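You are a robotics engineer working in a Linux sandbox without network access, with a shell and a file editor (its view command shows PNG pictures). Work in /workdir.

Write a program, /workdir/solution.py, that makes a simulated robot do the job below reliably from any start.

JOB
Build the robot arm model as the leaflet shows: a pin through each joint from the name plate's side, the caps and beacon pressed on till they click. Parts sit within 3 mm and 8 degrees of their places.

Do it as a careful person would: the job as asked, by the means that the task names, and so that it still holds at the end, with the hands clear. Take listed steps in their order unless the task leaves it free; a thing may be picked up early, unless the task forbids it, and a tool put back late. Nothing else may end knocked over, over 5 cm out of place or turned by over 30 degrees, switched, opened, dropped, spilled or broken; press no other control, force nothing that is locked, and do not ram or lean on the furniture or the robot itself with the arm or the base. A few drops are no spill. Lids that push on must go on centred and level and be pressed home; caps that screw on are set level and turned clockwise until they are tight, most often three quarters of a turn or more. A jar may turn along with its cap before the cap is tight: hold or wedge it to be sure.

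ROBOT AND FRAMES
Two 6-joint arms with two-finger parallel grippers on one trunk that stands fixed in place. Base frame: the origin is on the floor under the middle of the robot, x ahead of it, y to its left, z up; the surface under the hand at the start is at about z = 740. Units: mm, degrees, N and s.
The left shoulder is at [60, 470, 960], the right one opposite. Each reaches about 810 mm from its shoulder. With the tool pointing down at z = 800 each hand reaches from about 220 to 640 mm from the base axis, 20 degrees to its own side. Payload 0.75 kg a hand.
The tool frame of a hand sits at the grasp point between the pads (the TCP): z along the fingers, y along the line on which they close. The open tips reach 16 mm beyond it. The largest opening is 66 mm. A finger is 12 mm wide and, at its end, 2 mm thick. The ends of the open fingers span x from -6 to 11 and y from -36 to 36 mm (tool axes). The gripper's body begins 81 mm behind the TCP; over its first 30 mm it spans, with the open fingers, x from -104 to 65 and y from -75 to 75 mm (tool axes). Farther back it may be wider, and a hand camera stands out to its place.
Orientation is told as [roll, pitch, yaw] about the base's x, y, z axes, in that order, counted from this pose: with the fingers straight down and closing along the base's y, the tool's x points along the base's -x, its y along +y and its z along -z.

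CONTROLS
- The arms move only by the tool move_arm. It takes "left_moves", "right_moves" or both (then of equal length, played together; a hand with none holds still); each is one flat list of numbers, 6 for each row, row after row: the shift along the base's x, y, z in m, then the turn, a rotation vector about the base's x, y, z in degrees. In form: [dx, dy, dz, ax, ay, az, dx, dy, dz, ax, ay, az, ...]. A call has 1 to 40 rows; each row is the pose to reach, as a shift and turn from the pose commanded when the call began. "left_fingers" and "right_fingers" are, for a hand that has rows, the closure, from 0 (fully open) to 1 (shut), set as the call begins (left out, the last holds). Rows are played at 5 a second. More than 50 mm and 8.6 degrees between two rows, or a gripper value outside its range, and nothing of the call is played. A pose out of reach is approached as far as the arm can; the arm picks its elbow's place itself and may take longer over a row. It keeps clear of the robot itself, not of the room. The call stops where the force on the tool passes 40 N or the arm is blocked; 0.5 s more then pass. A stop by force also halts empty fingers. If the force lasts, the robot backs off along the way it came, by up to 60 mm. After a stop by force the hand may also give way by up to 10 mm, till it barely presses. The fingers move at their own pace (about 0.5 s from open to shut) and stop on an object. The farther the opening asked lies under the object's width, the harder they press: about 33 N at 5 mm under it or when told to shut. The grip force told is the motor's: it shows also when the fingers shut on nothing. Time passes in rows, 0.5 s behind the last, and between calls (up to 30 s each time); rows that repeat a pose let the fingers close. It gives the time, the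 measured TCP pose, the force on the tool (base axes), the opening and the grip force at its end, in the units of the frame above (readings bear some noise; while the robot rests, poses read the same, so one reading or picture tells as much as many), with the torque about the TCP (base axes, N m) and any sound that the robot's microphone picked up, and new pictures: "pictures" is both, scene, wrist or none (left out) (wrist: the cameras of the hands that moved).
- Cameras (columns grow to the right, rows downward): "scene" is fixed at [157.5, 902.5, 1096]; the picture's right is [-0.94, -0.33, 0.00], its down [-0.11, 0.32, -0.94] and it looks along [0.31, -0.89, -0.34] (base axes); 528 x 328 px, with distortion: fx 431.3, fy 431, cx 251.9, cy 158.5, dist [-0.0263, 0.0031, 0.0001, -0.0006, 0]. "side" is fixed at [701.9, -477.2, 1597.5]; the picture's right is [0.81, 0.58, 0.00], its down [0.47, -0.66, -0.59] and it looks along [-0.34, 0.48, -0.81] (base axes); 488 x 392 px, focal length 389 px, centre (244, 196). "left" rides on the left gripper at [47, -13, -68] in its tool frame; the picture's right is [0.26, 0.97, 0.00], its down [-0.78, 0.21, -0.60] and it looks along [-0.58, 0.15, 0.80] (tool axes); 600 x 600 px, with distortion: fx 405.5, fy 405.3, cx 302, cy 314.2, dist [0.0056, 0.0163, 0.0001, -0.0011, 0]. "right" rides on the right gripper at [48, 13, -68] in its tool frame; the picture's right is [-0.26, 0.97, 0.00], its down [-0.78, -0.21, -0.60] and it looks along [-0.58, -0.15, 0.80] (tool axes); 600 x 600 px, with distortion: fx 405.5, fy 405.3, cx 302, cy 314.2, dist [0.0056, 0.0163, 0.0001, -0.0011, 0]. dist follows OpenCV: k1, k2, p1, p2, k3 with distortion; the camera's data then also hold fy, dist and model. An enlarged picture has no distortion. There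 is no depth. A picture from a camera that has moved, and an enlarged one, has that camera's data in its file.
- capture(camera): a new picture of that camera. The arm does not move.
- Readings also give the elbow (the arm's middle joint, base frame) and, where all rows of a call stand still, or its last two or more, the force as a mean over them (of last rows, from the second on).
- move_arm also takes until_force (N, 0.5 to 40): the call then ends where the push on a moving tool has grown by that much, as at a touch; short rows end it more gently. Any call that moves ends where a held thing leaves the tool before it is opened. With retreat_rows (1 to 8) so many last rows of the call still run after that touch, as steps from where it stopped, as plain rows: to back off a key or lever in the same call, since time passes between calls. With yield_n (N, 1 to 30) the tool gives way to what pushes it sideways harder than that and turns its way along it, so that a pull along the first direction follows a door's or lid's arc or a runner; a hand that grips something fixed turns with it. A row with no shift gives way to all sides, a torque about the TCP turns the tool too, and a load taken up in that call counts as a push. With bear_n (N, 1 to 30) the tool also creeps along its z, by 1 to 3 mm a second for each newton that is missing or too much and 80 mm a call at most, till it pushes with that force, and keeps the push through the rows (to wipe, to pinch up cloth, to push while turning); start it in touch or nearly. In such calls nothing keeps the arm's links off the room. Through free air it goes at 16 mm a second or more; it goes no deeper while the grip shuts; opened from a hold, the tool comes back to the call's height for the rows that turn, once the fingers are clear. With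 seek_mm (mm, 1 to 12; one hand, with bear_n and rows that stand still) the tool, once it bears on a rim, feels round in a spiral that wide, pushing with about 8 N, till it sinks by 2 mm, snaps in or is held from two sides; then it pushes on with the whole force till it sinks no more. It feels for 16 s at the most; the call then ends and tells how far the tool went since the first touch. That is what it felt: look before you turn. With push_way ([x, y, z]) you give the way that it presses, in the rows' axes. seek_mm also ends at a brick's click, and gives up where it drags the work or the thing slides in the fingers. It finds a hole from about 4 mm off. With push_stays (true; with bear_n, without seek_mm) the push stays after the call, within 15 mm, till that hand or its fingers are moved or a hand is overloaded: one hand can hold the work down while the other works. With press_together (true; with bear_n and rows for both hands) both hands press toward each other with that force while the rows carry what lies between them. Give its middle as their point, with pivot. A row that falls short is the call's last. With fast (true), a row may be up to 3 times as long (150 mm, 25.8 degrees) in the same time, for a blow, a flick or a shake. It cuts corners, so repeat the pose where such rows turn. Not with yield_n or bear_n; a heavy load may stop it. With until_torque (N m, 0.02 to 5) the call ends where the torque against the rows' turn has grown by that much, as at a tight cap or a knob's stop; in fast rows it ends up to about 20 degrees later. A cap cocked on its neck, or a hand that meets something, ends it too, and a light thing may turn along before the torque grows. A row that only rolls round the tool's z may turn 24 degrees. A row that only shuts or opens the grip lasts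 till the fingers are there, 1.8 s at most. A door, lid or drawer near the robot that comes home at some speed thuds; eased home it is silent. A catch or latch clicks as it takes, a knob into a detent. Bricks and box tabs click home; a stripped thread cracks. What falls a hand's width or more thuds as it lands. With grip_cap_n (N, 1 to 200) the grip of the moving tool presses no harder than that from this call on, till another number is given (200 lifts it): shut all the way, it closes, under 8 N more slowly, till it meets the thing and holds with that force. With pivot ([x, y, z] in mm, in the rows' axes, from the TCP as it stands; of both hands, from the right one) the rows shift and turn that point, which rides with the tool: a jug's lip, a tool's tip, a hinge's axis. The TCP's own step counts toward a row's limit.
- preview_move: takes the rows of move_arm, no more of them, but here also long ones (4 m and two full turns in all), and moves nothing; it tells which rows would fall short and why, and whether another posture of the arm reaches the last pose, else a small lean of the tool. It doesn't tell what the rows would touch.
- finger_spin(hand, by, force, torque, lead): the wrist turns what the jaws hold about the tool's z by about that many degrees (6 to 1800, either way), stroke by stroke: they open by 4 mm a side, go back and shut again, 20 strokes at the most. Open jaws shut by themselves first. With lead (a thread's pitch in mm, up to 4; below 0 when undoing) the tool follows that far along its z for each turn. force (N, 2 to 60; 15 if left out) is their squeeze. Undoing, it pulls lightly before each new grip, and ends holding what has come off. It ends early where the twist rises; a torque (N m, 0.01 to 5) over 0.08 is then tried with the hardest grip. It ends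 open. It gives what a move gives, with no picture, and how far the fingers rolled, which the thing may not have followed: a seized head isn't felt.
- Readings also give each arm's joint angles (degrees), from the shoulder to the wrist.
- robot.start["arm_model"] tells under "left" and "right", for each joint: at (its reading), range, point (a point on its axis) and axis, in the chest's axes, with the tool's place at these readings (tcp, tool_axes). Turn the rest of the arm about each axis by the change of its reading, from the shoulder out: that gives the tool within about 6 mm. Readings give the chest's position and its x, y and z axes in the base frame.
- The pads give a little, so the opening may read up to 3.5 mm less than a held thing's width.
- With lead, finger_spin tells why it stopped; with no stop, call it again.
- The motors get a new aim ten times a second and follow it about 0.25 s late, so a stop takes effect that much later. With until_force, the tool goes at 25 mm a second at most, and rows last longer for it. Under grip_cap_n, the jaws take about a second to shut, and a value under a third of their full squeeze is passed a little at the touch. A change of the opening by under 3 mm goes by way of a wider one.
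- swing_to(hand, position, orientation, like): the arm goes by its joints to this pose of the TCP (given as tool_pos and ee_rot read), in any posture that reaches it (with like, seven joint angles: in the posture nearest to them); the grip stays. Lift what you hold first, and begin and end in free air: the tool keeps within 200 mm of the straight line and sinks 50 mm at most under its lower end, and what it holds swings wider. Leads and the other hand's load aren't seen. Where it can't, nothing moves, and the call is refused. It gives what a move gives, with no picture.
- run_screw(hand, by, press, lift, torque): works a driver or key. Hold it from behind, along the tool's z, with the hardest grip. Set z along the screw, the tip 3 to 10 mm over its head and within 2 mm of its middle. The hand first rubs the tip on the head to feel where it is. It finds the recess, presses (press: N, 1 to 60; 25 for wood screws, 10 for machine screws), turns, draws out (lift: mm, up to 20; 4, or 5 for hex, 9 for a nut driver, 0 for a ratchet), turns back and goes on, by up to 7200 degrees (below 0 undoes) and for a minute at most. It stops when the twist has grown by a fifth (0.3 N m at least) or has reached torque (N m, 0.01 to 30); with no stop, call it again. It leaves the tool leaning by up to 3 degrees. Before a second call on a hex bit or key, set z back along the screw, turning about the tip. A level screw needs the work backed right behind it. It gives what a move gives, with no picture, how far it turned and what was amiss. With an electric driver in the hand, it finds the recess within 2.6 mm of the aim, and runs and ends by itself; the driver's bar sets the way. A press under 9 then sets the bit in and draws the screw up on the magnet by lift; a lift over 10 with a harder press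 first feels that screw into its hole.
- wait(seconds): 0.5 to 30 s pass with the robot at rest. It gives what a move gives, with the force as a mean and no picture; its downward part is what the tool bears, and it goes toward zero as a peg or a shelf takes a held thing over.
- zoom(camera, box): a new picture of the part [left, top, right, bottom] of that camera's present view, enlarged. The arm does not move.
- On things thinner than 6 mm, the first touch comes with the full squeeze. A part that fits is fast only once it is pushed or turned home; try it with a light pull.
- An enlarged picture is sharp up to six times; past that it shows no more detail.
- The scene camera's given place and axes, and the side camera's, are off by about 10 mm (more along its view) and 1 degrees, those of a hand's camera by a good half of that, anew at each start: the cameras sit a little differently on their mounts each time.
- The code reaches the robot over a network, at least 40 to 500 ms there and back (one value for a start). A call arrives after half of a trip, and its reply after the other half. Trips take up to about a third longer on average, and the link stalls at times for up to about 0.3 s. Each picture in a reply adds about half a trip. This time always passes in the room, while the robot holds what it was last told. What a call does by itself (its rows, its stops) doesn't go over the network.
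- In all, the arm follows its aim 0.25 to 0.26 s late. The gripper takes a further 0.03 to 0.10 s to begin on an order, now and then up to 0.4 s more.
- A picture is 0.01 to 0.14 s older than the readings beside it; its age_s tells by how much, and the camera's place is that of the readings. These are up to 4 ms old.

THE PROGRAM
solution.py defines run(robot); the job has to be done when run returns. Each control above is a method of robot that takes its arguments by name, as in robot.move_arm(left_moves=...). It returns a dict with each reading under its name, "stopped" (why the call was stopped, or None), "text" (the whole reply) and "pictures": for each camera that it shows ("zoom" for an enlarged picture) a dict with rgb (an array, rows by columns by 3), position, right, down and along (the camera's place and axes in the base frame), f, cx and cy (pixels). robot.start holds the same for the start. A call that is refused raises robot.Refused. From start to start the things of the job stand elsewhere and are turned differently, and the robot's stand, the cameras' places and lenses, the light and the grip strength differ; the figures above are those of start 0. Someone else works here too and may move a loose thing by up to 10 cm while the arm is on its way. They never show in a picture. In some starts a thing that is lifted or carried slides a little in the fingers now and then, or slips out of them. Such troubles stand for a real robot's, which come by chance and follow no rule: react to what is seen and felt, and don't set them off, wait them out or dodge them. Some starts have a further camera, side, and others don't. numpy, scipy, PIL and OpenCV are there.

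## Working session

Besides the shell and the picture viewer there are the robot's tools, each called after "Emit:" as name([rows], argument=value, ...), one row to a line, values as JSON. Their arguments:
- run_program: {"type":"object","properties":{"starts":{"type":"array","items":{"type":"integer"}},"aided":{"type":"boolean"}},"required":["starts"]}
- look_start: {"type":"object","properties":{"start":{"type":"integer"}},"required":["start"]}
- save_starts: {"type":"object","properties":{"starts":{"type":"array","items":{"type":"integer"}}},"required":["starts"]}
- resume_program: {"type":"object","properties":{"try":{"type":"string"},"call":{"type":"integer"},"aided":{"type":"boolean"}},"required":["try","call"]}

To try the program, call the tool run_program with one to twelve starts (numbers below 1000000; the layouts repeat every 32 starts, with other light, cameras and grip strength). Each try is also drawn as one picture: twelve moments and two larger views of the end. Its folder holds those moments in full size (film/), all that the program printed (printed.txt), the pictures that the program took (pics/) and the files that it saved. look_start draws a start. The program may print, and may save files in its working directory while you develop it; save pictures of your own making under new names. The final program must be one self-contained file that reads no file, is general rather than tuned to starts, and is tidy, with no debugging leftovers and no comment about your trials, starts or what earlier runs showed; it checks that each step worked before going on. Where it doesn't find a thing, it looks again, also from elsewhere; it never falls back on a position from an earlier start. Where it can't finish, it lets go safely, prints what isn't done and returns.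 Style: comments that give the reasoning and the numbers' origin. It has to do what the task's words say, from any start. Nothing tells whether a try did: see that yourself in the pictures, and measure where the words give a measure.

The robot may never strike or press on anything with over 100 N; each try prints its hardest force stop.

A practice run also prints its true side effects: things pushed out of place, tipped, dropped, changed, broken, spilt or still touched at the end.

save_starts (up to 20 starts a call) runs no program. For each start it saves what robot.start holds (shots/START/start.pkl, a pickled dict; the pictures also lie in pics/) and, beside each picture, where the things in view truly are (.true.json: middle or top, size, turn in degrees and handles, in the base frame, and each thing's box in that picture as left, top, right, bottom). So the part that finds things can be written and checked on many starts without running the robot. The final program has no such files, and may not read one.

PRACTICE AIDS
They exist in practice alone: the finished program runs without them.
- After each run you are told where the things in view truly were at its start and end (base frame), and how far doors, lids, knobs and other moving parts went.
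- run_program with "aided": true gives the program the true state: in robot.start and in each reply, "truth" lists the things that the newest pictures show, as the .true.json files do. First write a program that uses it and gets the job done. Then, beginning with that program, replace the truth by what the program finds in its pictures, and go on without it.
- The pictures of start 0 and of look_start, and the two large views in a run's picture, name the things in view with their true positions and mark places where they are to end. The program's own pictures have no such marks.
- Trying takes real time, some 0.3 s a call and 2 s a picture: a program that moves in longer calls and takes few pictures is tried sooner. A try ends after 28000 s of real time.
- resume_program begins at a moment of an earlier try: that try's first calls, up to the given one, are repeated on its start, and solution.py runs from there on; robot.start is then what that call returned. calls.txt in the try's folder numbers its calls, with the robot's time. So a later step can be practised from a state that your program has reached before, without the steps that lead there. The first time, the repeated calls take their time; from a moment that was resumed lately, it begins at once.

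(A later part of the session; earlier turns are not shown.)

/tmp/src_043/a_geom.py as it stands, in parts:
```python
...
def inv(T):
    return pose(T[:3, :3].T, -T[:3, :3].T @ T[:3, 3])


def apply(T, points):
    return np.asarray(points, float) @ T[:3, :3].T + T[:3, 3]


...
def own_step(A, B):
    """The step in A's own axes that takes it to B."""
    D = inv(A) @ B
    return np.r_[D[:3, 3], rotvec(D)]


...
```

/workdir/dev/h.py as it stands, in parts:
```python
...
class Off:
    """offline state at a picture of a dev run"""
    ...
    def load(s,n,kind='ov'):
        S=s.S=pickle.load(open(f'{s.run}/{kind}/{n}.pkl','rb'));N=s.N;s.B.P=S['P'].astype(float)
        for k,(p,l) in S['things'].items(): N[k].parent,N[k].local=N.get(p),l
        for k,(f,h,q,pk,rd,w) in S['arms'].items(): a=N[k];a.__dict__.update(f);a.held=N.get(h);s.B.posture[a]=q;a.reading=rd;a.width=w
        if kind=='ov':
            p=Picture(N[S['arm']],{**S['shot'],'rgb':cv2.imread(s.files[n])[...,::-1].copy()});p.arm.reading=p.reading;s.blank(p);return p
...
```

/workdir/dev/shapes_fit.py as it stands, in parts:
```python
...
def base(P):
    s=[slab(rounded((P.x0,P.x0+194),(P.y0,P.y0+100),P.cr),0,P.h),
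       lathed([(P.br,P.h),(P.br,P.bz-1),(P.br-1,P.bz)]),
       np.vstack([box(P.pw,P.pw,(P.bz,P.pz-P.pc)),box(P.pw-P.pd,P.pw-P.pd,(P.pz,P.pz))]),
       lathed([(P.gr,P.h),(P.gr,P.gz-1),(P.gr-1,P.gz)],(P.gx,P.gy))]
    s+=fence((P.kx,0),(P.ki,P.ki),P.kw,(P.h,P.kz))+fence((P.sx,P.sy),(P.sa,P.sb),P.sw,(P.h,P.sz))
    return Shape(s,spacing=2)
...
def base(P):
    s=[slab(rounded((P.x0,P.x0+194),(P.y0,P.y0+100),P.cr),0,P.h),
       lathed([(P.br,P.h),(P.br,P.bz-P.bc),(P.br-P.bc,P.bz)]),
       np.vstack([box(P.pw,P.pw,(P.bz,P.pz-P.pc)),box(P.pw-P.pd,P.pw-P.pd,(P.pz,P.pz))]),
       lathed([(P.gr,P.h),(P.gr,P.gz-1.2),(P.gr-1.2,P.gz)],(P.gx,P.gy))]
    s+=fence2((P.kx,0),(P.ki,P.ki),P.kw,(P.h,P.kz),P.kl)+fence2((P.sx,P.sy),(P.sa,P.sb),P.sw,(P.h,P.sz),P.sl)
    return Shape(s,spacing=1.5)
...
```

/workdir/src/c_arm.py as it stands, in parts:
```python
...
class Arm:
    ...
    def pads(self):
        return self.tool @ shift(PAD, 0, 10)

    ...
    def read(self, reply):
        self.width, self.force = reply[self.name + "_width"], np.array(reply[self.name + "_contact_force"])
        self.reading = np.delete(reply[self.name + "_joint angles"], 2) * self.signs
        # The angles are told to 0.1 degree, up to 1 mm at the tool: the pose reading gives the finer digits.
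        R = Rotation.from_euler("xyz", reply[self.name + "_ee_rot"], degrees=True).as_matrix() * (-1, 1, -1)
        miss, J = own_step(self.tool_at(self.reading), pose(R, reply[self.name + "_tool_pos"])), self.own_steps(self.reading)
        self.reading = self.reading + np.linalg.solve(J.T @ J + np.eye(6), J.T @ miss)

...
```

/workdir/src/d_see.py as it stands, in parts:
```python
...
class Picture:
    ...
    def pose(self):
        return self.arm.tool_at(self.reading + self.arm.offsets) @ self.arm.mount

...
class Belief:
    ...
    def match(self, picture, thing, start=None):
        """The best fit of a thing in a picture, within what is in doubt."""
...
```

```bash
cd /workdir; awk '$1>=395 && $1<=780' runs/049_start206/log.txt | grep -v " look \|sits [cm]" | cut -c1-130 | head -80; grep -n "heard" runs/049_start206/replies.txt | grep -oP "^\d+:\d+|heard:[^|]*"
```

```text
397 857s grip elbow pin [-0.4 -0.3  0.8  0.3 -0.1 -0.1] 21.0
402 868s at [ 1.1  0.9 55.9] [-0.8  0.2 -0. ] [-1.6 -5.1  0.6]
405 872s at [ 0.2  0.  40.1] [-0.4  0.  -0. ] [-3.2 -7.5 -0.7]
408 879s at [-0.3  1.  30. ] [5.  0.2 0. ] [ -4.2 -10.9  -1.8]
411 886s at [ 0.3  1.6 19.9] [ 5.9 -0.2  0. ] [-4.6 -8.3  0.1]
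414 894s at [ 0.1  2.2 14.2] [7.5 0.1 0. ] [-1.8 -0.8  1.3]
414 894s STUCK
417 898s at [-1.3  5.  54.4] [4.  0.1 0. ] [ 2.   4.8 -1.9]
420 902s at [ 0.3 -0.4 39.8] [0.1 0.1 0. ] [-5.5 -9.5 -1.8]
423 909s at [ 0.3 -0.2 28.2] [0.2 0.1 0. ] [-3.1 -7.3 -1.1]
426 916s at [-0.2  1.5 20.5] [6.9 0.3 0. ] [-3.4 -7.6 -0.5]
429 924s at [-0.1  2.3 17.5] [9.6 0.5 0. ] [-6.4 -9.8 -1.3]
429 924s STUCK
432 929s at [-0.6  4.8 55.5] [6.7 0.  0. ] [ 5.2 12.2 -0.2]
435 932s at [-0.2 -0.3 40. ] [0.2 0.1 0. ] [ -5.6 -10.6  -1.9]
438 940s at [-1.7  0.7 27.5] [1.3 0.6 0. ] [1.1 0.4 0.9]
441 947s at [-0.4  1.9 21.1] [ 9.4 -0.   0. ] [-4.8 -8.5 -1.4]
441 947s STUCK
444 951s at [-0.8  5.5 55.9] [ 6.8 -0.2  0. ] [ 5.7 11.   1. ]
447 955s at [-1.   0.5 40.5] [0.2 0.1 0. ] [ -5.  -10.4  -1.6]
450 962s at [ 0.6  0.8 28.4] [1.1 0.1 0. ] [-0.4 -0.3  1.6]
453 969s at [-0.1  1.2 19.8] [5.9 0.5 0. ] [ -5.5 -10.8  -1.9]
456 976s at [ 0.1  1.3 14.3] [5.9 0.6 0. ] [ 3.3 10.8  7.9]
459 984s at [-0.3  0.8  5.1] [2.6 0.3 0. ] [-7.5 -9.8  1. ]
462 989s at [0.1 0.5 4.8] [ 2.7 -0.   0. ] [ 3.9  9.4 10.9]
465 994s at [ 0.1 -0.8  4.9] [ 0.5 -0.3  0. ] [-2.4 -1.1  4. ]
470 1000s TROUBLE the elbow pin does not sit right
470 1000s CHECKPOINT elbow cap shaken cpu 113
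471 1003s locate base
477 1022s confirm base [374. -37. 759.] [-0.  0.  1.] [71, 67]
492 1066s confirm elbow pin [391.  16. 896.] [-0.  1. -0.] [12, 3]
492 1066s UNSEAT elbow pin [np.float64(0.26766496290290465), np.float64(0.14031096085789693), np.float64(0.06113156773994269)]
492 1066s CHECKPOINT elbow pin cpu 125
492 1066s locate elbow pin
496 1073s confirm elbow pin [391.  16. 896.] [-0.  1. -0.] [18, 24]
501 1088s confirm elbow pin [391.  16. 896.] [-0.  1. -0.] [2, 13]
505 1098s confirm elbow pin [ 459. -282.  757.] [ 1. -0.  0.] [5, 6]
545 1168s stray elbow pin 35 [ -1.2   9.2   5.8 -11.7  20.1   1.2]
548 1176s confirm elbow pin [343. -45. 766.] [-0.1  0.8  0.5] [61, 11]
548 1176s TROUBLE the elbow pin is not to be found
548 1176s CHECKPOINT elbow pin shaken cpu 138
549 1179s locate base
554 1192s confirm base [373. -37. 760.] [-0.  0.  1.] [72, 67]
564 1222s sits forearm [-0.1 -0.1  0.4 -0.1  1.4 -0.1]
564 1222s CHECKPOINT elbow pin cpu 147
564 1222s shift gripper head
571 1240s grip gripper head [-0.2 -0.1  0.8  0.2 -0.  -0.2] 33.2
580 1259s locate elbow pin
585 1273s confirm elbow pin [645. 176. 748.] [0.  1.  0.2] [0, 1]
591 1293s confirm elbow pin [391.  16. 897.] [-0.  1.  0.] [16, 23]
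595 1303s confirm elbow pin [ 459. -281.  757.] [ 1. -0.  0.] [5, 8]
633 1367s TROUBLE the elbow pin is not to be found
633 1367s CHECKPOINT elbow pin shaken cpu 161
634 1371s CHECKPOINT elbow pin cpu 161
634 1371s shift beacon
642 1386s grip beacon [ 2.6  2.3 -0.3 -0.4 -0.1 -0.6] 18.0
651 1405s locate elbow pin
656 1418s confirm elbow pin [653. -76. 748.] [0.  1.  0.2] [1, 4]
661 1432s confirm elbow pin [391.  16. 897.] [-0.  1. -0.] [10, 17]
665 1442s confirm elbow pin [ 459. -281.  757.] [ 1. -0.  0.] [5, 8]
703 1505s TROUBLE the elbow pin is not to be found
703 1505s CHECKPOINT elbow pin shaken cpu 172
704 1509s CHECKPOINT elbow pin cpu 172
704 1509s shift counterweight
711 1523s grip counterweight [-1.2 -0.7  1.   0.  -0.5 -0.3] 19.0
720 1541s locate elbow pin
724 1551s confirm elbow pin [ 644. -230.  748.] [0.  1.  0.2] [1, 1]
729 1566s confirm elbow pin [444. 139. 748.] [0.  1.  0.2] [16, 14]
734 1580s confirm elbow pin [391.  16. 897.] [-0.  1. -0.] [10, 12]
738 1589s confirm elbow pin [ 459. -281.  757.] [ 1. -0.  0.] [6, 7]
780 1666s confirm elbow pin [ 462. -232.  756.] [0.  1.  0.1] [38, 73]
780 1666s CHECKPOINT elbow pin cpu 190
780 1666s plan elbow pin [] []
780 1666s   job.build(); job.stand_clear(); job.say('DONE')
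780 1666s CHECKPOINT end cpu 207
357:357
heard: snap
466:466
heard: thud
```

```bash
cd /workdir; sed -n 1,400p src/e_plan.py
```

```text
from d_see import *


# ----------------------------------------------------------------------------
# Planning: which hand takes a part, how, and by what way.
# ----------------------------------------------------------------------------

def packed(xs, ys, zs, radius):
    """Balls (x, y, z, radius) that fill a box, corners included."""
    spans = [np.linspace(a + 0.6 * radius, b - 0.6 * radius, math.ceil((b - a) / radius / 1.3)) for a, b in (xs, ys, zs)]
    return np.array([(*centre, radius) for centre in itertools.product(*spans)])


KNUCKLE = (-28, 26), (8, 38), (-81, -48)   # what joins a finger to its rail


def finger_balls():
    balls = list(packed(*KNUCKLE, 12))
    for share in np.linspace(0, 1, 14) ** 1.3:
        a, b, d, c = FINGER[:4] + (FINGER[4:] - FINGER[:4]) * share
        for p, q in ((a, b), (b, c), (c, d), (d, a)):
            balls += [(*point, 2 * share) for point in np.linspace(p, q, int(norm(q - p) / (3 + 5 * share)) + 1, endpoint=False)]
    return np.array(balls)


BODY_BALLS = np.vstack([packed(*block) for block in HAND_BODY])
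FINGER_BALLS = finger_balls()
STAND_OFF = 70.0   # from this far back along its fingers a hand has a good view of what it is to grip
HUNG = 2.5         # pins and caps are let go this far short of their seats, and squeezed home together
# Where the base's middle is best put (x, y, heading), and how far off that may be.  By the arms' reach, only there can
# the right hand, which alone gets at the pins and caps, work on both sides of the model while the left one helps.
WORK_PLACE, WORK_LEEWAY = np.array([372, -10, -100]), np.array([35, 35, 15])
APART = 100.0      # a part that is put aside is left this far from the base, so that the hand's body gets by the model
SPARE = 15.0       # the fingers open this much wider than what they are to grip


@functools.lru_cache(32)
def hand_balls(width):
    return np.vstack([BODY_BALLS] + [(FINGER_BALLS + (0, width / 2, 0, 0)) * (1, s, 1, 1) for s in (1, -1)])


@functools.cache
def hand_shape(width, opening):
    """All that a hand takes up while its fingers move between two widths."""
    swept = [np.vstack([(solid + (0, w / 2, 0)) * (1, s, 1) for w in (width, opening)]) for solid in (FINGER, box(*KNUCKLE)) for s in (1, -1)]
    return Shape(swept + [box(*spans) for *spans, _ in HAND_BODY], spacing=100)


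def skin(thing):
    """A thing's edges as balls."""
    points = thing.shape.edge[::max(1, len(thing.shape.edge) // 250)]
    return np.c_[points, np.zeros(len(points))]


def carried(poses, balls):
    """The balls at each of the poses."""
    poses = np.asarray(poses)
    centres = balls[:, :3] @ np.swapaxes(poses[..., :3, :3], -1, -2) + poses[..., None, :3, 3]
    return np.concatenate([centres, np.broadcast_to(balls[:, 3:], centres.shape[:-1] + (1,))], -1)


def facing(arm, eye, target, roll=0.0):
    """The tool pose that has the camera at `eye` and the target in the free part of its picture, above the fingertips."""
    R = rot(Z, heading(eye - arm.shoulder) + roll) @ np.diag([-1.0, 1, -1])
    R = turn_onto(R @ (-0.23, 0.06 * arm.side, 1), target - eye) @ R
    return pose(R, eye - R @ arm.design_mount[:3, 3])


class Grasp:
    """The tool's pose in a thing's frame, the width between the pads, and how much wider than that the thing may prove."""

    def __init__(self, tool, width, cost=0.0, slack=0.0):
        self.tool, self.width, self.cost, self.slack = tool, width, cost, slack
        self.opening = min(width + SPARE + slack, OPEN)

    def clears(self, thing):
        """Whether nothing but the pads touches the thing."""
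        balls = np.vstack([carried(self.tool, hand_balls(min(self.width + 1.5 + 1.5 * self.slack, OPEN - 2))),
                           carried(self.tool @ shift(z=-20), hand_balls(self.opening))])
        return (thing.shape.distance(balls[:, :3], 31) > balls[:, 3]).all()

    def coming(self, tool):
        return carried([tool @ shift(z=-back) for back in (0, 12, 30, STAND_OFF)], hand_balls(self.opening))


@functools.cache
def grasps(thing):
    """All ways to grip a thing squarely at its holds.  The very tips of the fingers hold least well."""
    found, turns = [], range(0, 360, 5 if len(thing.shape.solids) == 1 or thing.round else 10)
    for (point, line, width, cost), way, turn, reach in itertools.product(thing.holds, (1, -1)[:2 - thing.round], turns, (5, 9, 13, 15)):
        R = turn_onto(Y, way * line) @ rot(Y, turn)
        found.append(Grasp(pose(R, point - R @ (PAD, 0, reach)), width, cost + (reach / 13) ** 4))
    return [grasp for grasp in found if grasp.clears(thing)]


def choice_of_grasps(thing):
    """A thing that is in a hand already leaves no choice."""
    return [Grasp(inv(thing.local), thing.parent.width + 1)] if isinstance(thing.parent, Arm) else grasps(thing)


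def rough_grasps(thing):
    """Ways to grip a thing askew or by its near side, good enough to fetch it from where no hand gets at it squarely."""
    up, found = thing.pose[2, :3], []
    for grasp, twin, turn, back in itertools.product(grasps(thing), thing.twins[:2], range(-33, 34, 11), (0, 7, 12)[:3 - thing.round]):
        tool = turned_about(twin @ grasp.tool, rot(up, turn), apply(twin @ grasp.tool, (PAD, 0, 9)))
        way = tool[:3, 2]
        if way @ up < -0.3 and (way @ up > -0.8 if back else turn):
            found.append(Grasp(moved(tool, back * (way @ up * up - way)), grasp.width, grasp.cost + abs(turn) / 4 + back, 12))
    return [grasp for grasp in found if grasp.clears(thing)]


def pinches(top, bottom):
    """Grasps along a pin's axis between two heights."""
    R = turn_onto(Y, Z)
    return [Grasp(pose(R @ rot(Z, turn), (0, 0, (top + bottom) / 2)) @ shift(-PAD - 1, 0, -reach), top - bottom + 2, reach / 5)
            for turn in (0, 180) for reach in (5, 11)]


def pokes(top):
    """Poses in which the fingertips, a little apart, touch the end of a round thing."""
    found = []
    for lean in range(-60, 61, 15):
        R = rot(Y, 180 + lean)
        tips = FINGER[:4:2] @ R.T
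        found.append(Grasp(pose(R, (-tips[:, 0].mean(), 0, top - tips[:, 2].min())), 8 - SPARE, abs(lean) / 45))
    return found


class Station:
    """A pose, in the room or on a mate, in which a thing is picked up or let go, and the straight way by which it leaves or comes."""

    def __init__(self, local, away=50 * Z, mate=None):
        self.local, self.local_away, self.mate = local, away, mate

    @property
    def pose(self):
        return self.mate.pose @ self.local if self.mate else self.local

    @property
    def away(self):
        return self.mate.pose[:3, :3] @ self.local_away if self.mate else self.local_away


class Leg:
    """One carry: an arm and its grasp, the tool's poses at both ends, and the station where it ends (None: the other hand)."""

    def __init__(self, arm, grasp, first, last=None, station=None):
        self.arm, self.grasp, self.first, self.last, self.station = arm, grasp, first, last, station


class Planner:
    def __init__(self, kit, arms):
        self.kit, self.arms = kit, arms
        self.work_place = WORK_PLACE
        self.base_path = []   # poses through which the base has yet to slide

    def others(self, *ignored):
        """All that is in the way, but for these things and what they carry."""
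        return [t for t in self.kit.things if t.known and not any(link in ignored for link in t.chain)]

    def room(self, balls, things, enough=20.0):
        """The least distance of each set of balls from the table, the walls, the robot's platform and the things."""
        points, radius = balls[..., :3].reshape(-1, 3), balls[..., 3].ravel()
        x, y, z = points.T
        far = np.minimum.reduce([z - TABLE, 915 - x, y + 605, np.maximum(x - 178, z - 842), radius + enough])
        for thing in things:
            near = np.flatnonzero(((points - thing.middle) ** 2).sum(1) < (thing.shape.radius + radius + enough) ** 2)
            if len(near):
                inside = apply(inv(thing.pose), points[near])
                far[near] = np.minimum(far[near], thing.shape.distance(inside, enough + radius[near].max()))
        return (far - radius).reshape(balls.shape[:-1]).min(-1)

    def arm_balls(self, arm, path, width):
        """Forearm, hand and load of an arm along a path of joint angles."""
        elbow, wrist, tools = arm.frames(path)
        balls = np.vstack([BODY_BALLS, hand_balls(width)[len(BODY_BALLS)::3]] + ([carried(arm.held.local, skin(arm.held)[::3])] if arm.held else []))
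        link = np.stack([np.c_[wrist + (elbow - wrist) * share, np.full(len(path), 45.0)] for share in np.linspace(0, 1, 7)], 1)
        return np.concatenate([carried(tools, balls), link], 1)

    def arm_room(self, arm, path, width, elbow_room=0.0):
        balls = self.arm_balls(arm, path, width)
        other = self.arms[arm is self.arms[0]]
        theirs = self.arm_balls(other, other.q[None], other.width)[0]
        apart = [(cdist(ours[:, :3], theirs[:, :3]) - ours[:, 3:] - theirs[:, 3]).min() for ours in balls]
        return np.minimum(self.room(balls, self.others(*self.arms)), np.array(apart) - elbow_room)

    def route(self, arm, goal, width):
        """Joint angles by which an arm gets to a pose, clear of everything.  Tipping the shoulder back lifts the hand."""
        start, (end, awkward) = arm.q, arm.joints_for(goal, 4)
        if np.isinf(awkward):
            raise Trouble(f"the {arm.name} arm does not reach there")
        ends = self.arm_room(arm, np.array([start, end]), width)
        places = arm.tool_at([start, end])[:, :3, 3]

        @functools.cache
        def free(a, b, room=18):
            path = np.linspace(a, b, int(np.abs(np.subtract(b, a)) @ (10, 10, 7, 3, 4, 2) / 22) + 2)
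            away = cdist(arm.tool_at(path)[:, :3, 3], places)
            return (self.arm_room(arm, path, width) > np.minimum((ends - 1 + room / 180 * away).min(1), room)).all()

        def lifted(q, by, drawn_in):
            return np.clip(q + by * np.array([0, -1 - drawn_in, 1.4 * drawn_in, 0, 0, 0]), LOWEST, HIGHEST) if by else q

        behind, awkward = arm.joints_for(goal @ shift(z=-50))
        for near, drawn_in in itertools.product([end, behind] if awkward < np.inf else [end], (0, 0.7)):
            for a, b in sorted(itertools.product((0, 6, 13, 22, 34), repeat=2), key=sum):
                corners = [tuple(q) for q in (start, lifted(start, a, drawn_in), lifted(near, b, drawn_in), near, end)]
                if all(p == q or free(p, q) for p, q in zip(corners, corners[1:])):
                    return np.array(list(dict.fromkeys(corners)))
        # Else ways are grown at random from both ends till two of them meet.
        trees = [[tuple(start)]], [[tuple(end)]]
        for k in range(500):
            aim = lifted(RANDOM.normal((start, end)[RANDOM.integers(2)], 25), 25, 0)
            way = min(trees[k % 2], key=lambda w: norm(aim - w[-1]))
            new = tuple(way[-1] + unit(aim - way[-1]) * RANDOM.uniform(4, 20))
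            if free(way[-1], new, 13):
                trees[k % 2].append(way + [new])
                out, back = (min(tree, key=lambda w: norm(np.subtract(new, w[-1]))) for tree in trees)
                if free(out[-1], back[-1], 13):
                    return np.array(out + back[::-1])
        raise Trouble(f"the {arm.name} arm finds no free way there")

    def viewpoint(self, point, distance, arms, things=(), unlike=()):
        """An arm and a pose from which it sees what these things have round a point, and not from where `unlike` look."""
        choices = []
        for bearing, height, farther in itertools.product(range(0, 360, 20), (15, 30, 45, 60, 75), (0, 80)):
            way = rot(Z, bearing) @ rot(Y, -height) @ X
            eye = point + (distance + farther) * way
            for arm in arms:
                tools = np.array([facing(arm, eye, point, roll) for roll in range(-90, 91, 30)])
                joints, awkward = arm.joints_for(tools)
                costs = awkward + norm(joints - arm.q) / 100 + sum(4 * (way @ unit(other - point)) ** 4 for other in unlike)
                costs += farther / 50 + (0 if things else 4 * (1 - way[2]) ** 1.5)
                choices += [(costs[k], arm, joints[k], eye) for k in np.argsort(costs)[:2] if costs[k] < np.inf]
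        best = np.inf, None, None
        for cost, arm, q, eye in sorted(choices, key=lambda c: c[0]):
            if cost < best[0] and self.arm_room(arm, q[None], OPEN, 60)[0] > 18:
                cost += sum(8 * self.share_hidden(thing, point, eye, arm) for thing in things)
                best = min(best, (cost, arm, arm.tool_at(q)), key=lambda b: b[0])
        if not best[1]:
            raise Trouble("no hand gets a view of the place")
        return best[1:]

    def share_hidden(self, thing, point, eye, arm):
        """How much of a thing's edges near a point the other hand and the other things hide from an arm's eye."""
        edges = apply(thing.pose, thing.shape.edge[thing.shape.visible_edges(apply(inv(thing.pose), eye))[0]])
        edges = edges[np.argsort(norm(edges - point))[:160:4]]
        other = self.arms[arm is self.arms[0]]
        balls, rays = self.arm_balls(other, other.q[None], other.width)[0], unit(edges - eye)
        ahead = np.clip(rays @ (balls[:, :3] - eye).T, 0, norm(edges - eye)[:, None] + 200)
        hidden = (norm(eye + rays[:, None] * ahead[..., None] - balls[:, :3]) < balls[:, 3] + 4 * (balls[:, 3] > 0)).any(1)
        for t in self.kit.things:
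            if t.known and t is not thing and norm(t.middle - point) < t.shape.radius + 120:
                hidden |= t.shape.hides(apply(inv(t.pose), eye), apply(inv(t.pose), edges - 2 * rays))
        return hidden.mean()

    def effort(self, arm, tools, away):
        """How awkward it is to work at (arrays of) tool poses, to come there and to leave."""
        lifted = tools.copy()
        lifted[..., :3, 3] += away
        lean = np.degrees(np.arccos(np.clip(-tools[..., 2, 2], -1, 1)))
        return sum(arm.joints_for(T)[1] for T in (tools, lifted, tools @ shift(z=-STAND_OFF))) / 2 + (lean / 45) ** 2

    def tightness(self, thing, tool, grasp, away):
        """What it costs to have so little room round the hand as it comes, grips and leaves (inf: it would touch)."""
        leaving = carried([moved(tool, away * share) for share in (0, 0.3, 0.6, 1)], hand_balls(grasp.width + 1))
        room = self.room(np.concatenate([grasp.coming(tool), leaving]), [t for t in self.others() if t is not thing], 5).min()
        return (5 - room) ** 2 / 12 if room > 0.8 else np.inf

    def free_stations(self, thing, apart=0.0, rests=None, above=0.0):
        """Poses in which a thing can be laid down on free parts of the table, so far apart from the model."""
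        grid = np.array(list(itertools.product(range(250, 680, 25), range(-450, 451, 25), [TABLE + 3])))
        things = self.others(thing)
        taken = np.vstack([carried(t.pose, skin(t)) for t in things] + [carried(T, skin(self.kit.base)) for T in self.base_path])[:, :2]
        free = cKDTree(taken).query(grid[:, :2])[0] > max(thing.shape.radius + 8, 40)
        free &= self.kit.base.shape.distance(apply(inv([self.kit.base.pose, *self.base_path][-1]), grid), 200) > apart
        for t in things:
            free &= t.shape.distance(apply(inv(t.pose), grid)) > 0
        grid = grid[free]
        # Where both arms reach, and where each works best.
        wanted = [(400, 0), (520, 0), (300, 170), (300, -170), (430, 330), (430, -330)]
        spots = {tuple(grid[norm(grid[:, :2] - spot).argmin()]) for spot in wanted if len(grid)}
        yaws = range(0, 360, 360 if thing.round else 20)
        return [Station(moved(thing.lying(rot(Z, yaw) @ rest, spot), above * Z))
                for spot in spots for rest in rests or thing.rests[:thing.steady] for yaw in yaws]

    def reach_costs(self, thing, stations, options):
        """The tool's poses in a thing's frame, by twin and grasp, and their costs by station, arm, twin and grasp."""
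        own = thing.twins[:, None] @ np.array([g.tool for g in options])
        lowest = np.vstack([BODY_BALLS, np.c_[np.vstack(fingers_at(OPEN / 2)), np.zeros(16)]])
        cost = np.full((len(stations), 2) + own.shape[:2], np.inf, np.float32)
        # A hand should see the point where its part meets the mate; its camera takes in 36 degrees to each side.
        tips = [np.linalg.inv(own @ arm.design_mount) @ np.r_[thing.tip - 10 * Z, 1] for arm in self.arms]
        blind = [np.clip(np.degrees(np.arctan2(np.abs(p[..., :2]).max(-1), p[..., 2])) - 30, 0, 20) / 4 for p in tips]
        for s, station in enumerate(stations):
            tools = station.pose @ own
            clear = (tools[..., 2, :3] @ lowest[:, :3].T - lowest[:, 3]).min(-1) + tools[..., 2, 3] > TABLE - 1
            for a, arm in enumerate(self.arms):
                cost[s, a][clear] = self.effort(arm, tools[clear], station.away) + bool(station.mate) * blind[a][clear]
        return own, cost + np.array([g.cost / 2 for g in options], np.float32)

    def carry(self, thing, options, ends, stops=(), lift=50):
        """The best series of carries that takes a thing to one of the ends, laying it down at stops where need be.

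        Reach is worked out for all grasps at all stations; room is checked only for those that the best series uses.
        """
        if not options:
            return [], np.inf
        stations = [Station(thing.pose, lift * Z), *stops, *ends]
        own, cost = self.reach_costs(thing, stations, options)
        checked = set()
        if thing.parent in self.arms:
            cost[0] = np.inf
            cost[0, self.arms.index(thing.parent), 0, 0], checked = 0, {(0, 0, 0)}
        least, first_end = cost.min(2), 1 + len(stops)
        for _ in range(1500):
            # What it costs to finish from each station, with no carry more, with one, with two and with three.
            left = [np.where(np.arange(len(stations)) >= first_end, 0, np.inf).astype(np.float32)]
            for _ in range(3 if stops else 1):
                holding = (least + left[-1][:, None, None]).min(0)
                left.append(np.minimum(left[0], (least + holding).min((1, 2)) + 3))
            if np.isinf(left[-1][0]):
                break
            legs, s, sound = [], 0, True
            while s < first_end:
                total = least[s] + least + left[-2 - len(legs)][:, None, None]
                total[0] = np.inf
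                after, a, g = np.unravel_index(total.argmin(), total.shape)
                tools = []
                for k in (s, after):
                    twin = cost[k, a, :, g].argmin()
                    tools.append(stations[k].pose @ own[twin, g])
                    if (k, twin, g) not in checked:
                        checked.add((k, twin, g))
                        cost[k, :, twin, g] += self.tightness(thing, tools[-1], options[g], stations[k].away)
                        least[k], sound = cost[k].min(1), False
                legs.append(Leg(self.arms[a], options[g], *tools, stations[after]))
                s = after
            if sound:
                return legs, left[-1][0] - 3
        return [], np.inf

    def grips(self, thing, station, arm, options=None):
        """The ways in which an arm can hold a thing at a station, easiest first: (cost, grasp, the tool's pose)."""
        options, most = (grasps(thing), 10) if options is None else (options, np.inf)
        own, cost = self.reach_costs(thing, [station], options)
        tools, cost, found = station.pose @ own, cost[0, self.arms.index(arm)], set()
        for twin, g in sorted(map(tuple, np.argwhere(cost < most)), key=cost.item):
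            if g not in found and (tight := self.tightness(thing, tools[twin, g], options[g], station.away)) < np.inf:
                found.add(g)
                yield cost[twin, g] + tight, options[g], tools[twin, g]

    def pickings(self, thing, count, options=None):
        """So many of the grasps by which each arm can pick a thing up."""
        return [grip[1] for arm in self.arms for grip in itertools.islice(self.grips(thing, Station(thing.pose), arm, options), count)]

    def meeting(self, thing, tools):
        """A pose in free air in which both arms hold a thing at ease, given each one's tool in the thing's frame."""
        poses = np.tile(np.eye(4), (3000, 1, 1))
        poses[:, :3, :3] = Rotation.random(len(poses), RANDOM).as_matrix()
        poses[:, :3, 3] = RANDOM.uniform((300, -150, 930), (580, 150, 1130), (len(poses), 3))
        costs, joints = 0, {}
        for arm, tool in tools.items():
            both = poses[:, None] @ np.array([tool, tool @ shift(z=-STAND_OFF)])
            joints[arm], awkward = arm.joints_for(both)
            costs = costs + awkward.sum(1) + both[:, 0, :3, 2] @ (0, 2 * arm.side, 1)   # each from its own side, and from above
        for k in np.argsort(costs)[:80]:
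            balls = np.vstack([carried(poses[k], skin(thing)), *(np.vstack(self.arm_balls(arm, joints[arm][k], OPEN)) for arm in tools)])
            if costs[k] < 4 and self.room(balls, self.others(thing), 50) > 45:
                return poses[k]

    def hand_over(self, thing):
        """The best way to bring a part to its seat by passing it from hand to hand, which also turns it any way."""
        best, seat = ([], np.inf), self.seat(thing)
        for giver, taker in (self.arms, self.arms[::-1]):
            firsts = [(0, *choice_of_grasps(thing), giver.tool)] if giver.held else [] if taker.held else self.grips(thing, Station(thing.pose), giver)
            firsts = [(*grip, inv(thing.pose) @ grip[2]) for grip in firsts]
            lasts = [(*grip, twin @ grip[1].tool) for grip in (self.grips(thing, seat, taker) if firsts else ())
                     for twin in thing.twins[::3 if thing.round else 1]]
            if not lasts:
                continue
            # Pairs whose hands and fingertips are far apart are the likeliest to keep clear of each other.
            hands, tips = (cdist(*([apply(grip[3], z * Z) for grip in side] for side in (firsts, lasts))) for z in (-100, 10))
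            costs = np.add.outer(*([grip[0] for grip in side] for side in (firsts, lasts))) + 4 * np.exp(-tips / 20) + (140 / hands.clip(1)) ** 4
            for i, j in zip(*np.unravel_index(np.argsort(costs, None)[:2500], costs.shape)):
                (_, first, picked, given), (_, last, seated, taken), cost = firsts[i], lasts[j], costs[i, j] + 3
                if cost > best[1] - 0.5:
                    break
                balls = np.vstack(last.coming(inv(given) @ taken)[::2])
                room = (hand_shape(first.width, first.opening).distance(balls[:, :3], 45) - balls[:, 3]).min()
                cost += max(12 - room, 0) ** 2 / 16
                if room > 3 and cost < best[1] - 0.5 and (T := self.meeting(thing, {giver: given, taker: taken})) is not None:
                    best = [Leg(giver, first, picked, T @ given), Leg(taker, last, T @ taken, seated, seat)], cost
        return best

    def seat(self, thing):
        short = HUNG * (thing in self.kit.pins + self.kit.caps)
        return Station(thing.seat @ shift(z=short), thing.seat[:3, 2] * (thing.depth + min(20, 4 + thing.depth + 3 * short)), thing.mate)

    def way_to_seat(self, thing):
```

```bash
cd /workdir; awk '$1>=375 && $1<=397' runs/049_start206/log.txt | grep -v " look " | cut -c1-130 | tail -8;  awk '$1>=452 && $1<=470' runs/049_start206/log.txt | grep " look " | cut -c1-130 | tail -8; dev/mo 049_start206 4 450 410 411 455 456 464 465 469 470 545 548
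```

```text
376 811s at [-1.2 -0.4 37.3] [-0.3  0.2 -0.1] [-3.3  3.9  0.4]
379 818s at [-0.8 -1.  22.5] [ 0.1  0.9 -0.1] [-3.   3.5  1.4]
382 825s at [-0.4 -0.4  5.9] [-0.3  1.  -0.1] [-5.6  7.  -2.2]
385 830s at [ 0.  -0.1  1.3] [-0.3 -0.1 -0.2] [ 5.8 -7.3 -1.5]
390 838s sits forearm [-0.2  0.1  0.5 -0.5  1.2  0.1]
390 838s CHECKPOINT elbow pin cpu 89
390 838s plan elbow pin [2.2] [('right', 22, 20, 20)]
397 857s grip elbow pin [-0.4 -0.3  0.8  0.3 -0.1 -0.1] 21.0
458 984s    look r fintra:75 bas:63 *for:81 sho:73 innfin:73 outfin:61 shopin:83 *elbpin:60 mot:63 cub:83
459 984s    look l bas:61 *for:63 sho:59 shopin:66 *elbpin:None wripin:70 mot:69 shocap:87
461 989s    look r fintra:72 bas:64 *for:87 sho:72 innfin:75 outfin:58 shopin:83 *elbpin:61 mot:64 cub:84
462 989s    look l bas:63 *for:65 sho:64 shopin:67 *elbpin:None wripin:72 mot:72
464 994s    look r fintra:56 bas:64 *for:91 sho:72 innfin:71 outfin:61 shopin:81 *elbpin:59 mot:67 cub:85
465 994s    look l bas:60 *for:62 sho:57 shopin:66 *elbpin:None wripin:65 mot:67 shocap:94
469 1000s    look r bas:58 for:84 sho:73 innfin:66 shopin:74 *elbpin:14 mot:61 cub:88
470 1000s    look l bas:56 for:38 sho:65 shopin:61 *elbpin:None wripin:67 mot:68 shocap:94
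```

View /workdir/pics/m.png

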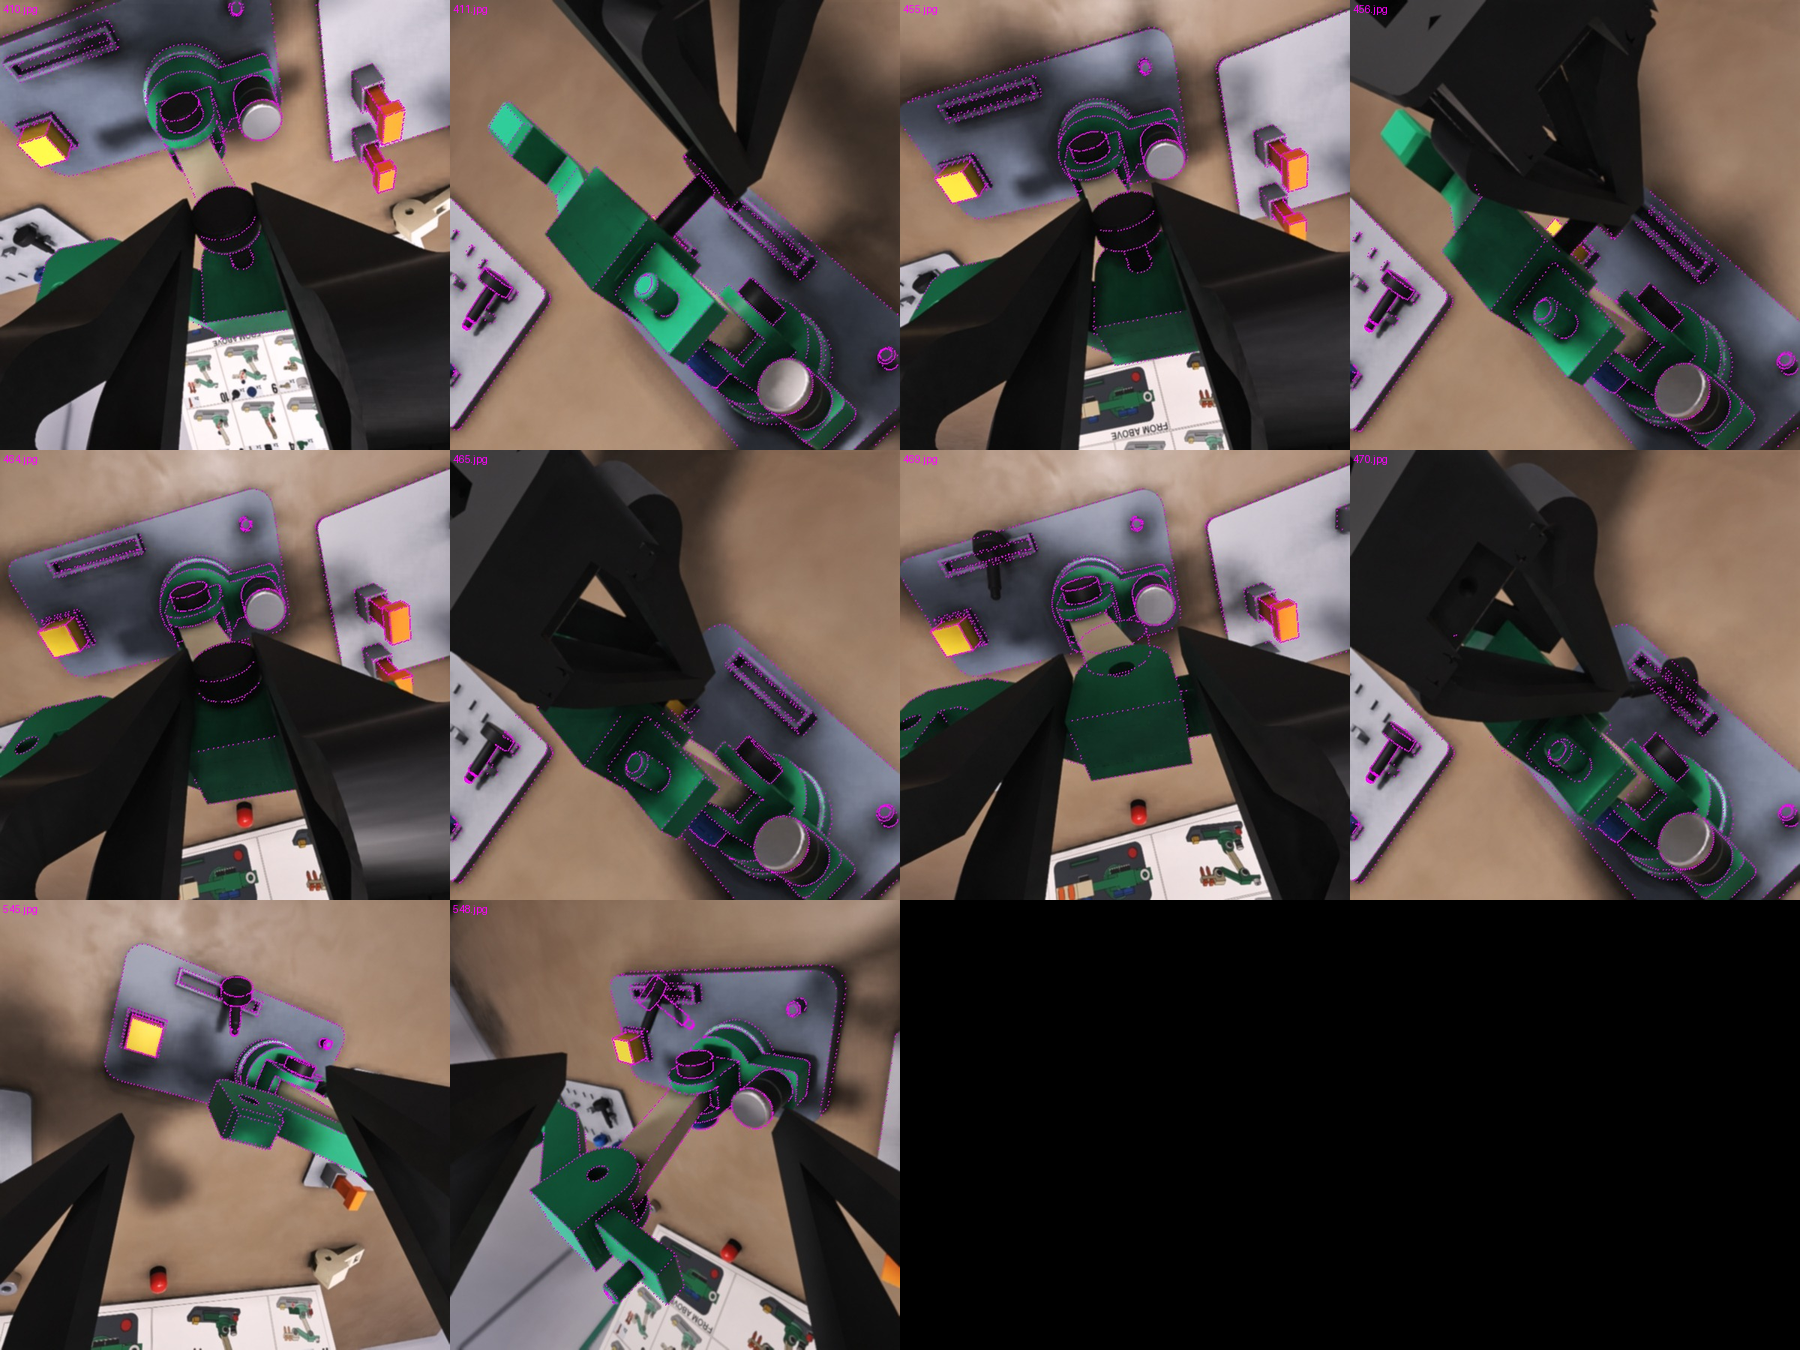

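```bash
cd /workdir; cat > /tmp/t4.py <<'E'
exec(open('/workdir/dev/h.py').read())
o=Off('049_start206');k=o.kit
o.load(404);F0=k.forearm.pose.copy();B0=k.base.pose.copy()
for n in (407,410,413,416,419,422,425,428,431,449,452,455,458,461,464,469):
    m=[x for x in o.ns if x>n][0]
    o.load(m if n<469 else 470);pin=k.pins[1];a=o.arms[1]
    print(n,'fore',own_step(F0,k.forearm.pose).round(1),'base',own_step(B0,k.base.pose)[[0,1,5]].round(1),'pin head',apply(inv(F0),pin.pose[:3,3]).round(1),'pads',apply(inv(F0),a.pads[:3,3]).round(1))
E
python /tmp/t4.py; awk '$1>=460 && $1<=468' runs/049_start206/replies.txt | grep -oP "^\d+ move|right_tool_pos: [^|]*|right_contact_force: [^|]*|right_width: [^|]*" | tr '\n' ' ' | sed 's/right_//g'; sed -n 236,256p src/d_see.py
```

```text
407 fore [-0.   4.1  0.  -1.8 -0.4 -0.9] base [ 0.1 -0.3  0. ] pin head [ -0.9 -41.5  -0.2] pads [ -0.9 -51.    3. ]
410 fore [ 0.3  6.4  0.4 -2.   0.1 -0.8] base [-0.5 -0.2  0. ] pin head [  0.1 -29.   -0.2] pads [ -0.  -38.5   3.1]
413 fore [-2.1 10.2 -0.1 -3.1 -2.2 -0.8] base [-0.5  0.2 -0.2] pin head [ -2.5 -19.2  -0.6] pads [ -2.4 -28.4   2.6]
416 fore [-0.3  0.9 -0.3 -0.1 -0.4  0.1] base [-0.1  0.1  0. ] pin head [ -1.2 -66.6   1.7] pads [ -1.3 -76.2   5.2]
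419 fore [-0.3  0.4 -0.   0.1 -0.1  0.3] base [-0.1 -0.1 -0. ] pin head [  0.3 -53.   -0.4] pads [  0.3 -61.8   3.2]
422 fore [ 0.1  1.  -0.2  0.  -0.4 -0.1] base [-0.1 -0.2 -0. ] pin head [  0.3 -41.3  -0.4] pads [  0.2 -50.4   3.5]
425 fore [-0.7  6.1  0.3 -1.8 -0.4 -0.6] base [-0.4 -0.1  0. ] pin head [ -1.1 -29.2  -1.3] pads [ -1.2 -38.5   2.2]
428 fore [-2.2 10.   0.  -3.  -2.3 -0.9] base [-0.5 -0.1 -0.1] pin head [ -2.5 -22.3  -1.6] pads [ -2.5 -31.2   1.6]
431 fore [-0.5  0.5 -0.2  0.2 -0.4 -0. ] base [-0.3  0.1 -0.2] pin head [ -0.9 -68.   -0. ] pads [ -1.2 -77.2   3.4]
449 fore [-0.5  0.8 -0.2 -0.3 -0.6 -0.2] base [-0.2 -0.  -0.2] pin head [  0.1 -41.6   0.8] pads [ -0.  -49.5   5.1]
452 fore [ 1.5  4.3  0.5 -1.6  0.9 -0.2] base [-0.4  0.1 -0.2] pin head [  1.5 -29.1  -1.3] pads [  1.4 -37.3   3.1]
455 fore [-2.1  9.1 -0.4 -3.  -2.3 -0.4] base [-0.6  0.5 -0.5] pin head [ -1.8 -19.1  -1.2] pads [ -1.9 -27.    3.1]
458 fore [-1.9 12.  -0.  -3.6 -1.5 -1.1] base [-0.7  0.9 -0.4] pin head [-2.1 -8.   1.4] pads [ -2.3 -15.6   6. ]
461 fore [-3.6 11.2 -0.6 -4.1 -2.3 -0.3] base [-0.7  0.7 -0.4] pin head [-3.4 -7.9  0.2] pads [ -3.6 -15.5   4.9]
464 fore [-3.5 11.5 -0.6 -4.3 -1.6  0. ] base [-1.2  1.3 -0.4] pin head [-2.9 -7.7  0.3] pads [ -3.2 -15.1   5.3]
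469 fore [-4.3  4.3 -1.  -1.2 -1.5 -1.3] base [-1.3  1.2 -0.4] pin head [ -4.7 -14.   -0.6] pads [ -6.7 -14.2   8.6]
460 move tool_pos: [374.5, 33.7, 911.1]  contact_force: [3.9, 9.4, 10.9]  width: 21.0  463 move tool_pos: [375.0, 33.8, 912.4]  contact_force: [-2.4, -1.1, 4.0]  width: 21.0  466 move tool_pos: [375.5, 35.2, 912.9]  contact_force: [1.8, 1.5, 1.1]  width: 31.4  467 move tool_pos: [376.2, 36.8, 916.3]  contact_force: [-3.1, -4.3, 0.5]  width: 37.5  468 move tool_pos: [376.6, 37.5, 916.4]  contact_force: [-1.9, -3.1, 1.2]  width: 37.5          thing.parent, thing.local = parent, inv(parent.pose) @ where if parent else where
        self.reset(thing, 0)
        self.shake(thing, mm, degrees, frame)

    def shake(self, thing, mm, degrees, frame=None):
        """Allows that a thing has moved so much, along and about a frame's axes (else the robot's, at its middle)."""
        frame = pose(p=thing.middle) if frame is None else frame
        spread = lever(inv(thing.pose) @ frame) * np.r_[np.broadcast_to(mm, 3), np.broadcast_to(degrees, 3)]
        self.P[self.slot[thing], self.slot[thing]] += spread @ spread.T

    def loosen(self, root):
        """After a touch the model may have slid on the table, and its parts may lean as far as their play lets them."""
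        self.shake(root, (1, 1, 0), (0, 0, 0.7))
        for part in sorted(self.things, key=lambda t: len(t.chain)):
            if part.mate and part.parent is part.mate and root in part.chain:
                sideways = abs(part.seat[2, 2]) < 0.5   # nothing draws a pin or a cap home
                self.put(part, part.mate, part.goal @ shift(z=max(part.short, 0) * sideways), (0.3, 0.3, 1.5 if sideways else 0.3), 1.6,
                         part.goal @ shift(*part.tip + part.depth / 2 * Z))

    def visit(self, arm, reading):
        """A tenth of a degree of each offset changes with posture: what is known of that part fades as the arm moves."""
```

```bash
cd /workdir; cat > /tmp/t5.py <<'E'
exec(open('/workdir/dev/h.py').read())
import re
R={}
for run in sorted(glob.glob('/workdir/runs/04[789]*')):
    L=open(run+'/log.txt').read().split('\n');o=Off(run.split('/')[-1]);k=o.kit;cur=None
    def st(n):
        S=pickle.load(open(f'{run}/ov/{n}.pkl','rb'))
        for kk,(p,l) in S['things'].items(): o.N[kk].parent,o.N[kk].local=o.N.get(p),l
    for l in L:
        m=re.match(r'(\d+) \d+s plan (\w+ (pin|cap))',l)
        if m: cur=o.N[m.group(2)];ats=[]
        m=re.match(r'(\d+) \d+s at \[(.*?)\]',l)
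        if m and cur: ats.append((int(m.group(1)),float(m.group(2).split()[2])))
        m=re.match(r'(\d+) \d+s sits (\w+ (pin|cap)) \[(.*?)\]',l)
        if m and cur and ats:
            st(ats[1][0]);G=cur.goal;st(ats[-1][0]);d=own_step(G,cur.goal)[:3];st(int(m.group(1)));e=own_step(G,cur.goal)[:3]
            R.setdefault(cur.name,[]).append((-d[2],-e[2],ats[-1][1],float(m.group(4).split()[2])));cur=None
for n,v in R.items():
    print(n,' '.join(f'{a:.0f}/{b:.0f}:{c:.0f}>{d:.0f}' for a,b,c,d in v))
E
python /tmp/t5.py; dev/mo 049_start206 2 600 778 780
```

```text
shoulder pin 0/1:2>1 1/1:3>3 1/0:1>1 0/-0:2>2 0/-0:3>2 1/0:3>2 0/0:2>1 0/0:2>2 1/0:3>2 0/0:1>2 0/0:2>2 1/1:2>3 0/-0:2>2 0/0:1>1 1/0:1>2 0/1:1>2 0/-0:1>1 1/1:1>1 1/0:2>2 0/0:3>3 0/-1:3>2 0/0:2>2 -0/-0:2>1 0/-0:2>2 1/0:3>3 0/0:2>2 0/1:1>1 0/0:1>0 1/1:2>1 1/0:3>2 0/0:1>1 1/-0:2>1 0/0:1>1 -0/0:2>3 1/1:1>1 0/0:3>3
shoulder cap -1/-1:2>2 -1/-1:1>1 -1/-0:1>1 -1/-1:2>1 -0/1:1>1 -1/-1:0>1 -1/-1:2>2 -0/-0:3>2 -1/-1:1>1 -1/-1:1>0 -1/-0:1>1 -1/0:1>1 -0/-1:2>2 -1/-1:2>1 -0/-0:1>1 -0/-0:2>2 -0/-0:1>1 -1/-1:1>1 -1/-0:2>2 -1/-1:1>0 -0/0:1>0 -0/-1:1>1 -1/-1:2>1 -1/-1:2>1 -0/0:1>1 -1/-1:2>1 -0/-1:2>2 -1/-1:1>1 -0/-1:1>0 -1/-0:1>1 -1/-0:2>1 -1/-1:2>2 -0/-0:1>1 -1/0:2>1 -0/-0:2>1 -1/-1:2>2
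elbow pin 1/1:2>3 0/0:2>1 0/-0:3>2 1/0:1>1 1/1:1>1 2/1:2>2 0/-0:3>4 1/1:2>4 1/0:2>3 1/0:1>1 2/1:2>2 1/0:2>2 0/0:2>2 1/1:1>1 1/0:4>2 3/0:2>3 1/1:1>2 1/1:1>1 2/0:3>2 3/2:3>3 1/0:3>4 1/1:2>2 1/0:1>1 1/1:1>1 0/0:2>2 0/1:2>3 1/1:2>2 1/1:1>2 2/1:1>1 1/1:2>2 0/0:1>1 1/1:1>1 1/1:2>2 1/1:1>2 1/1:1>1
elbow cap -1/0:1>1 -1/0:0>1 -1/1:1>1 -2/0:0>2 -1/1:2>1 -1/-0:0>1 -2/0:1>1 -2/1:2>2 -1/1:0>2 -1/0:1>1 -2/-0:2>1 -1/1:1>1 -1/1:2>2 -1/1:1>1 -0/-0:2>2 -1/0:1>1 -1/1:1>1 -2/1:2>2 -2/0:2>2 -1/0:1>1 -0/0:2>2 -1/1:1>1 -1/2:1>1 -0/0:2>2 -1/0:2>2 -1/1:1>1 -1/1:2>2 -1/1:1>1 -1/1:1>1 -1/0:1>2 -1/1:1>1 -0/-0:1>1 -1/0:1>2 -1/0:2>2 -1/1:1>1
wrist pin 1/2:1>1 -0/1:1>1 1/2:2>1 2/2:1>1 -0/1:2>1 2/2:1>1 -0/1:3>3 2/3:2>3 2/2:3>3 0/2:2>1 3/1:1>2 1/2:1>1 -0/1:2>2 0/1:2>3 5/2:3>1 3/2:1>1 3/3:3>2 2/2:1>1 2/1:2>2 0/2:1>1 4/3:2>4 3/2:2>2 1/2:3>3 1/1:2>2 1/2:2>1 1/2:2>2 2/3:2>1 0/1:2>2 2/2:2>2 0/1:2>3 2/2:1>1 2/1:1>1 1/0:1>1 1/2:3>3 1/2:2>2
wrist cap -1/-0:1>1 -1/-1:1>2 -1/-1:0>2 -1/-1:1>1 -1/-1:1>1 -1/-0:1>1 -1/-1:0>1 -0/1:2>3 -1/0:2>1 -1/-1:1>1 -2/-1:1>2 -0/-0:2>2 -1/-1:1>1 -0/-0:1>1 -0/0:2>3 -1/-1:1>1 -1/-1:0>1 -1/-1:1>1 1/1:2>2 -1/-0:1>1 -1/-0:0>1 -1/-1:1>1 -1/1:0>1 -1/0:2>2 -0/-0:2>2 -1/-1:1>1 -1/0:1>1 -1/-0:1>1 -1/-0:1>1 -0/1:2>1 -0/1:2>2 -1/-1:0>1 -2/-1:2>2 -1/-1:1>1 -1/-0:1>2
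```

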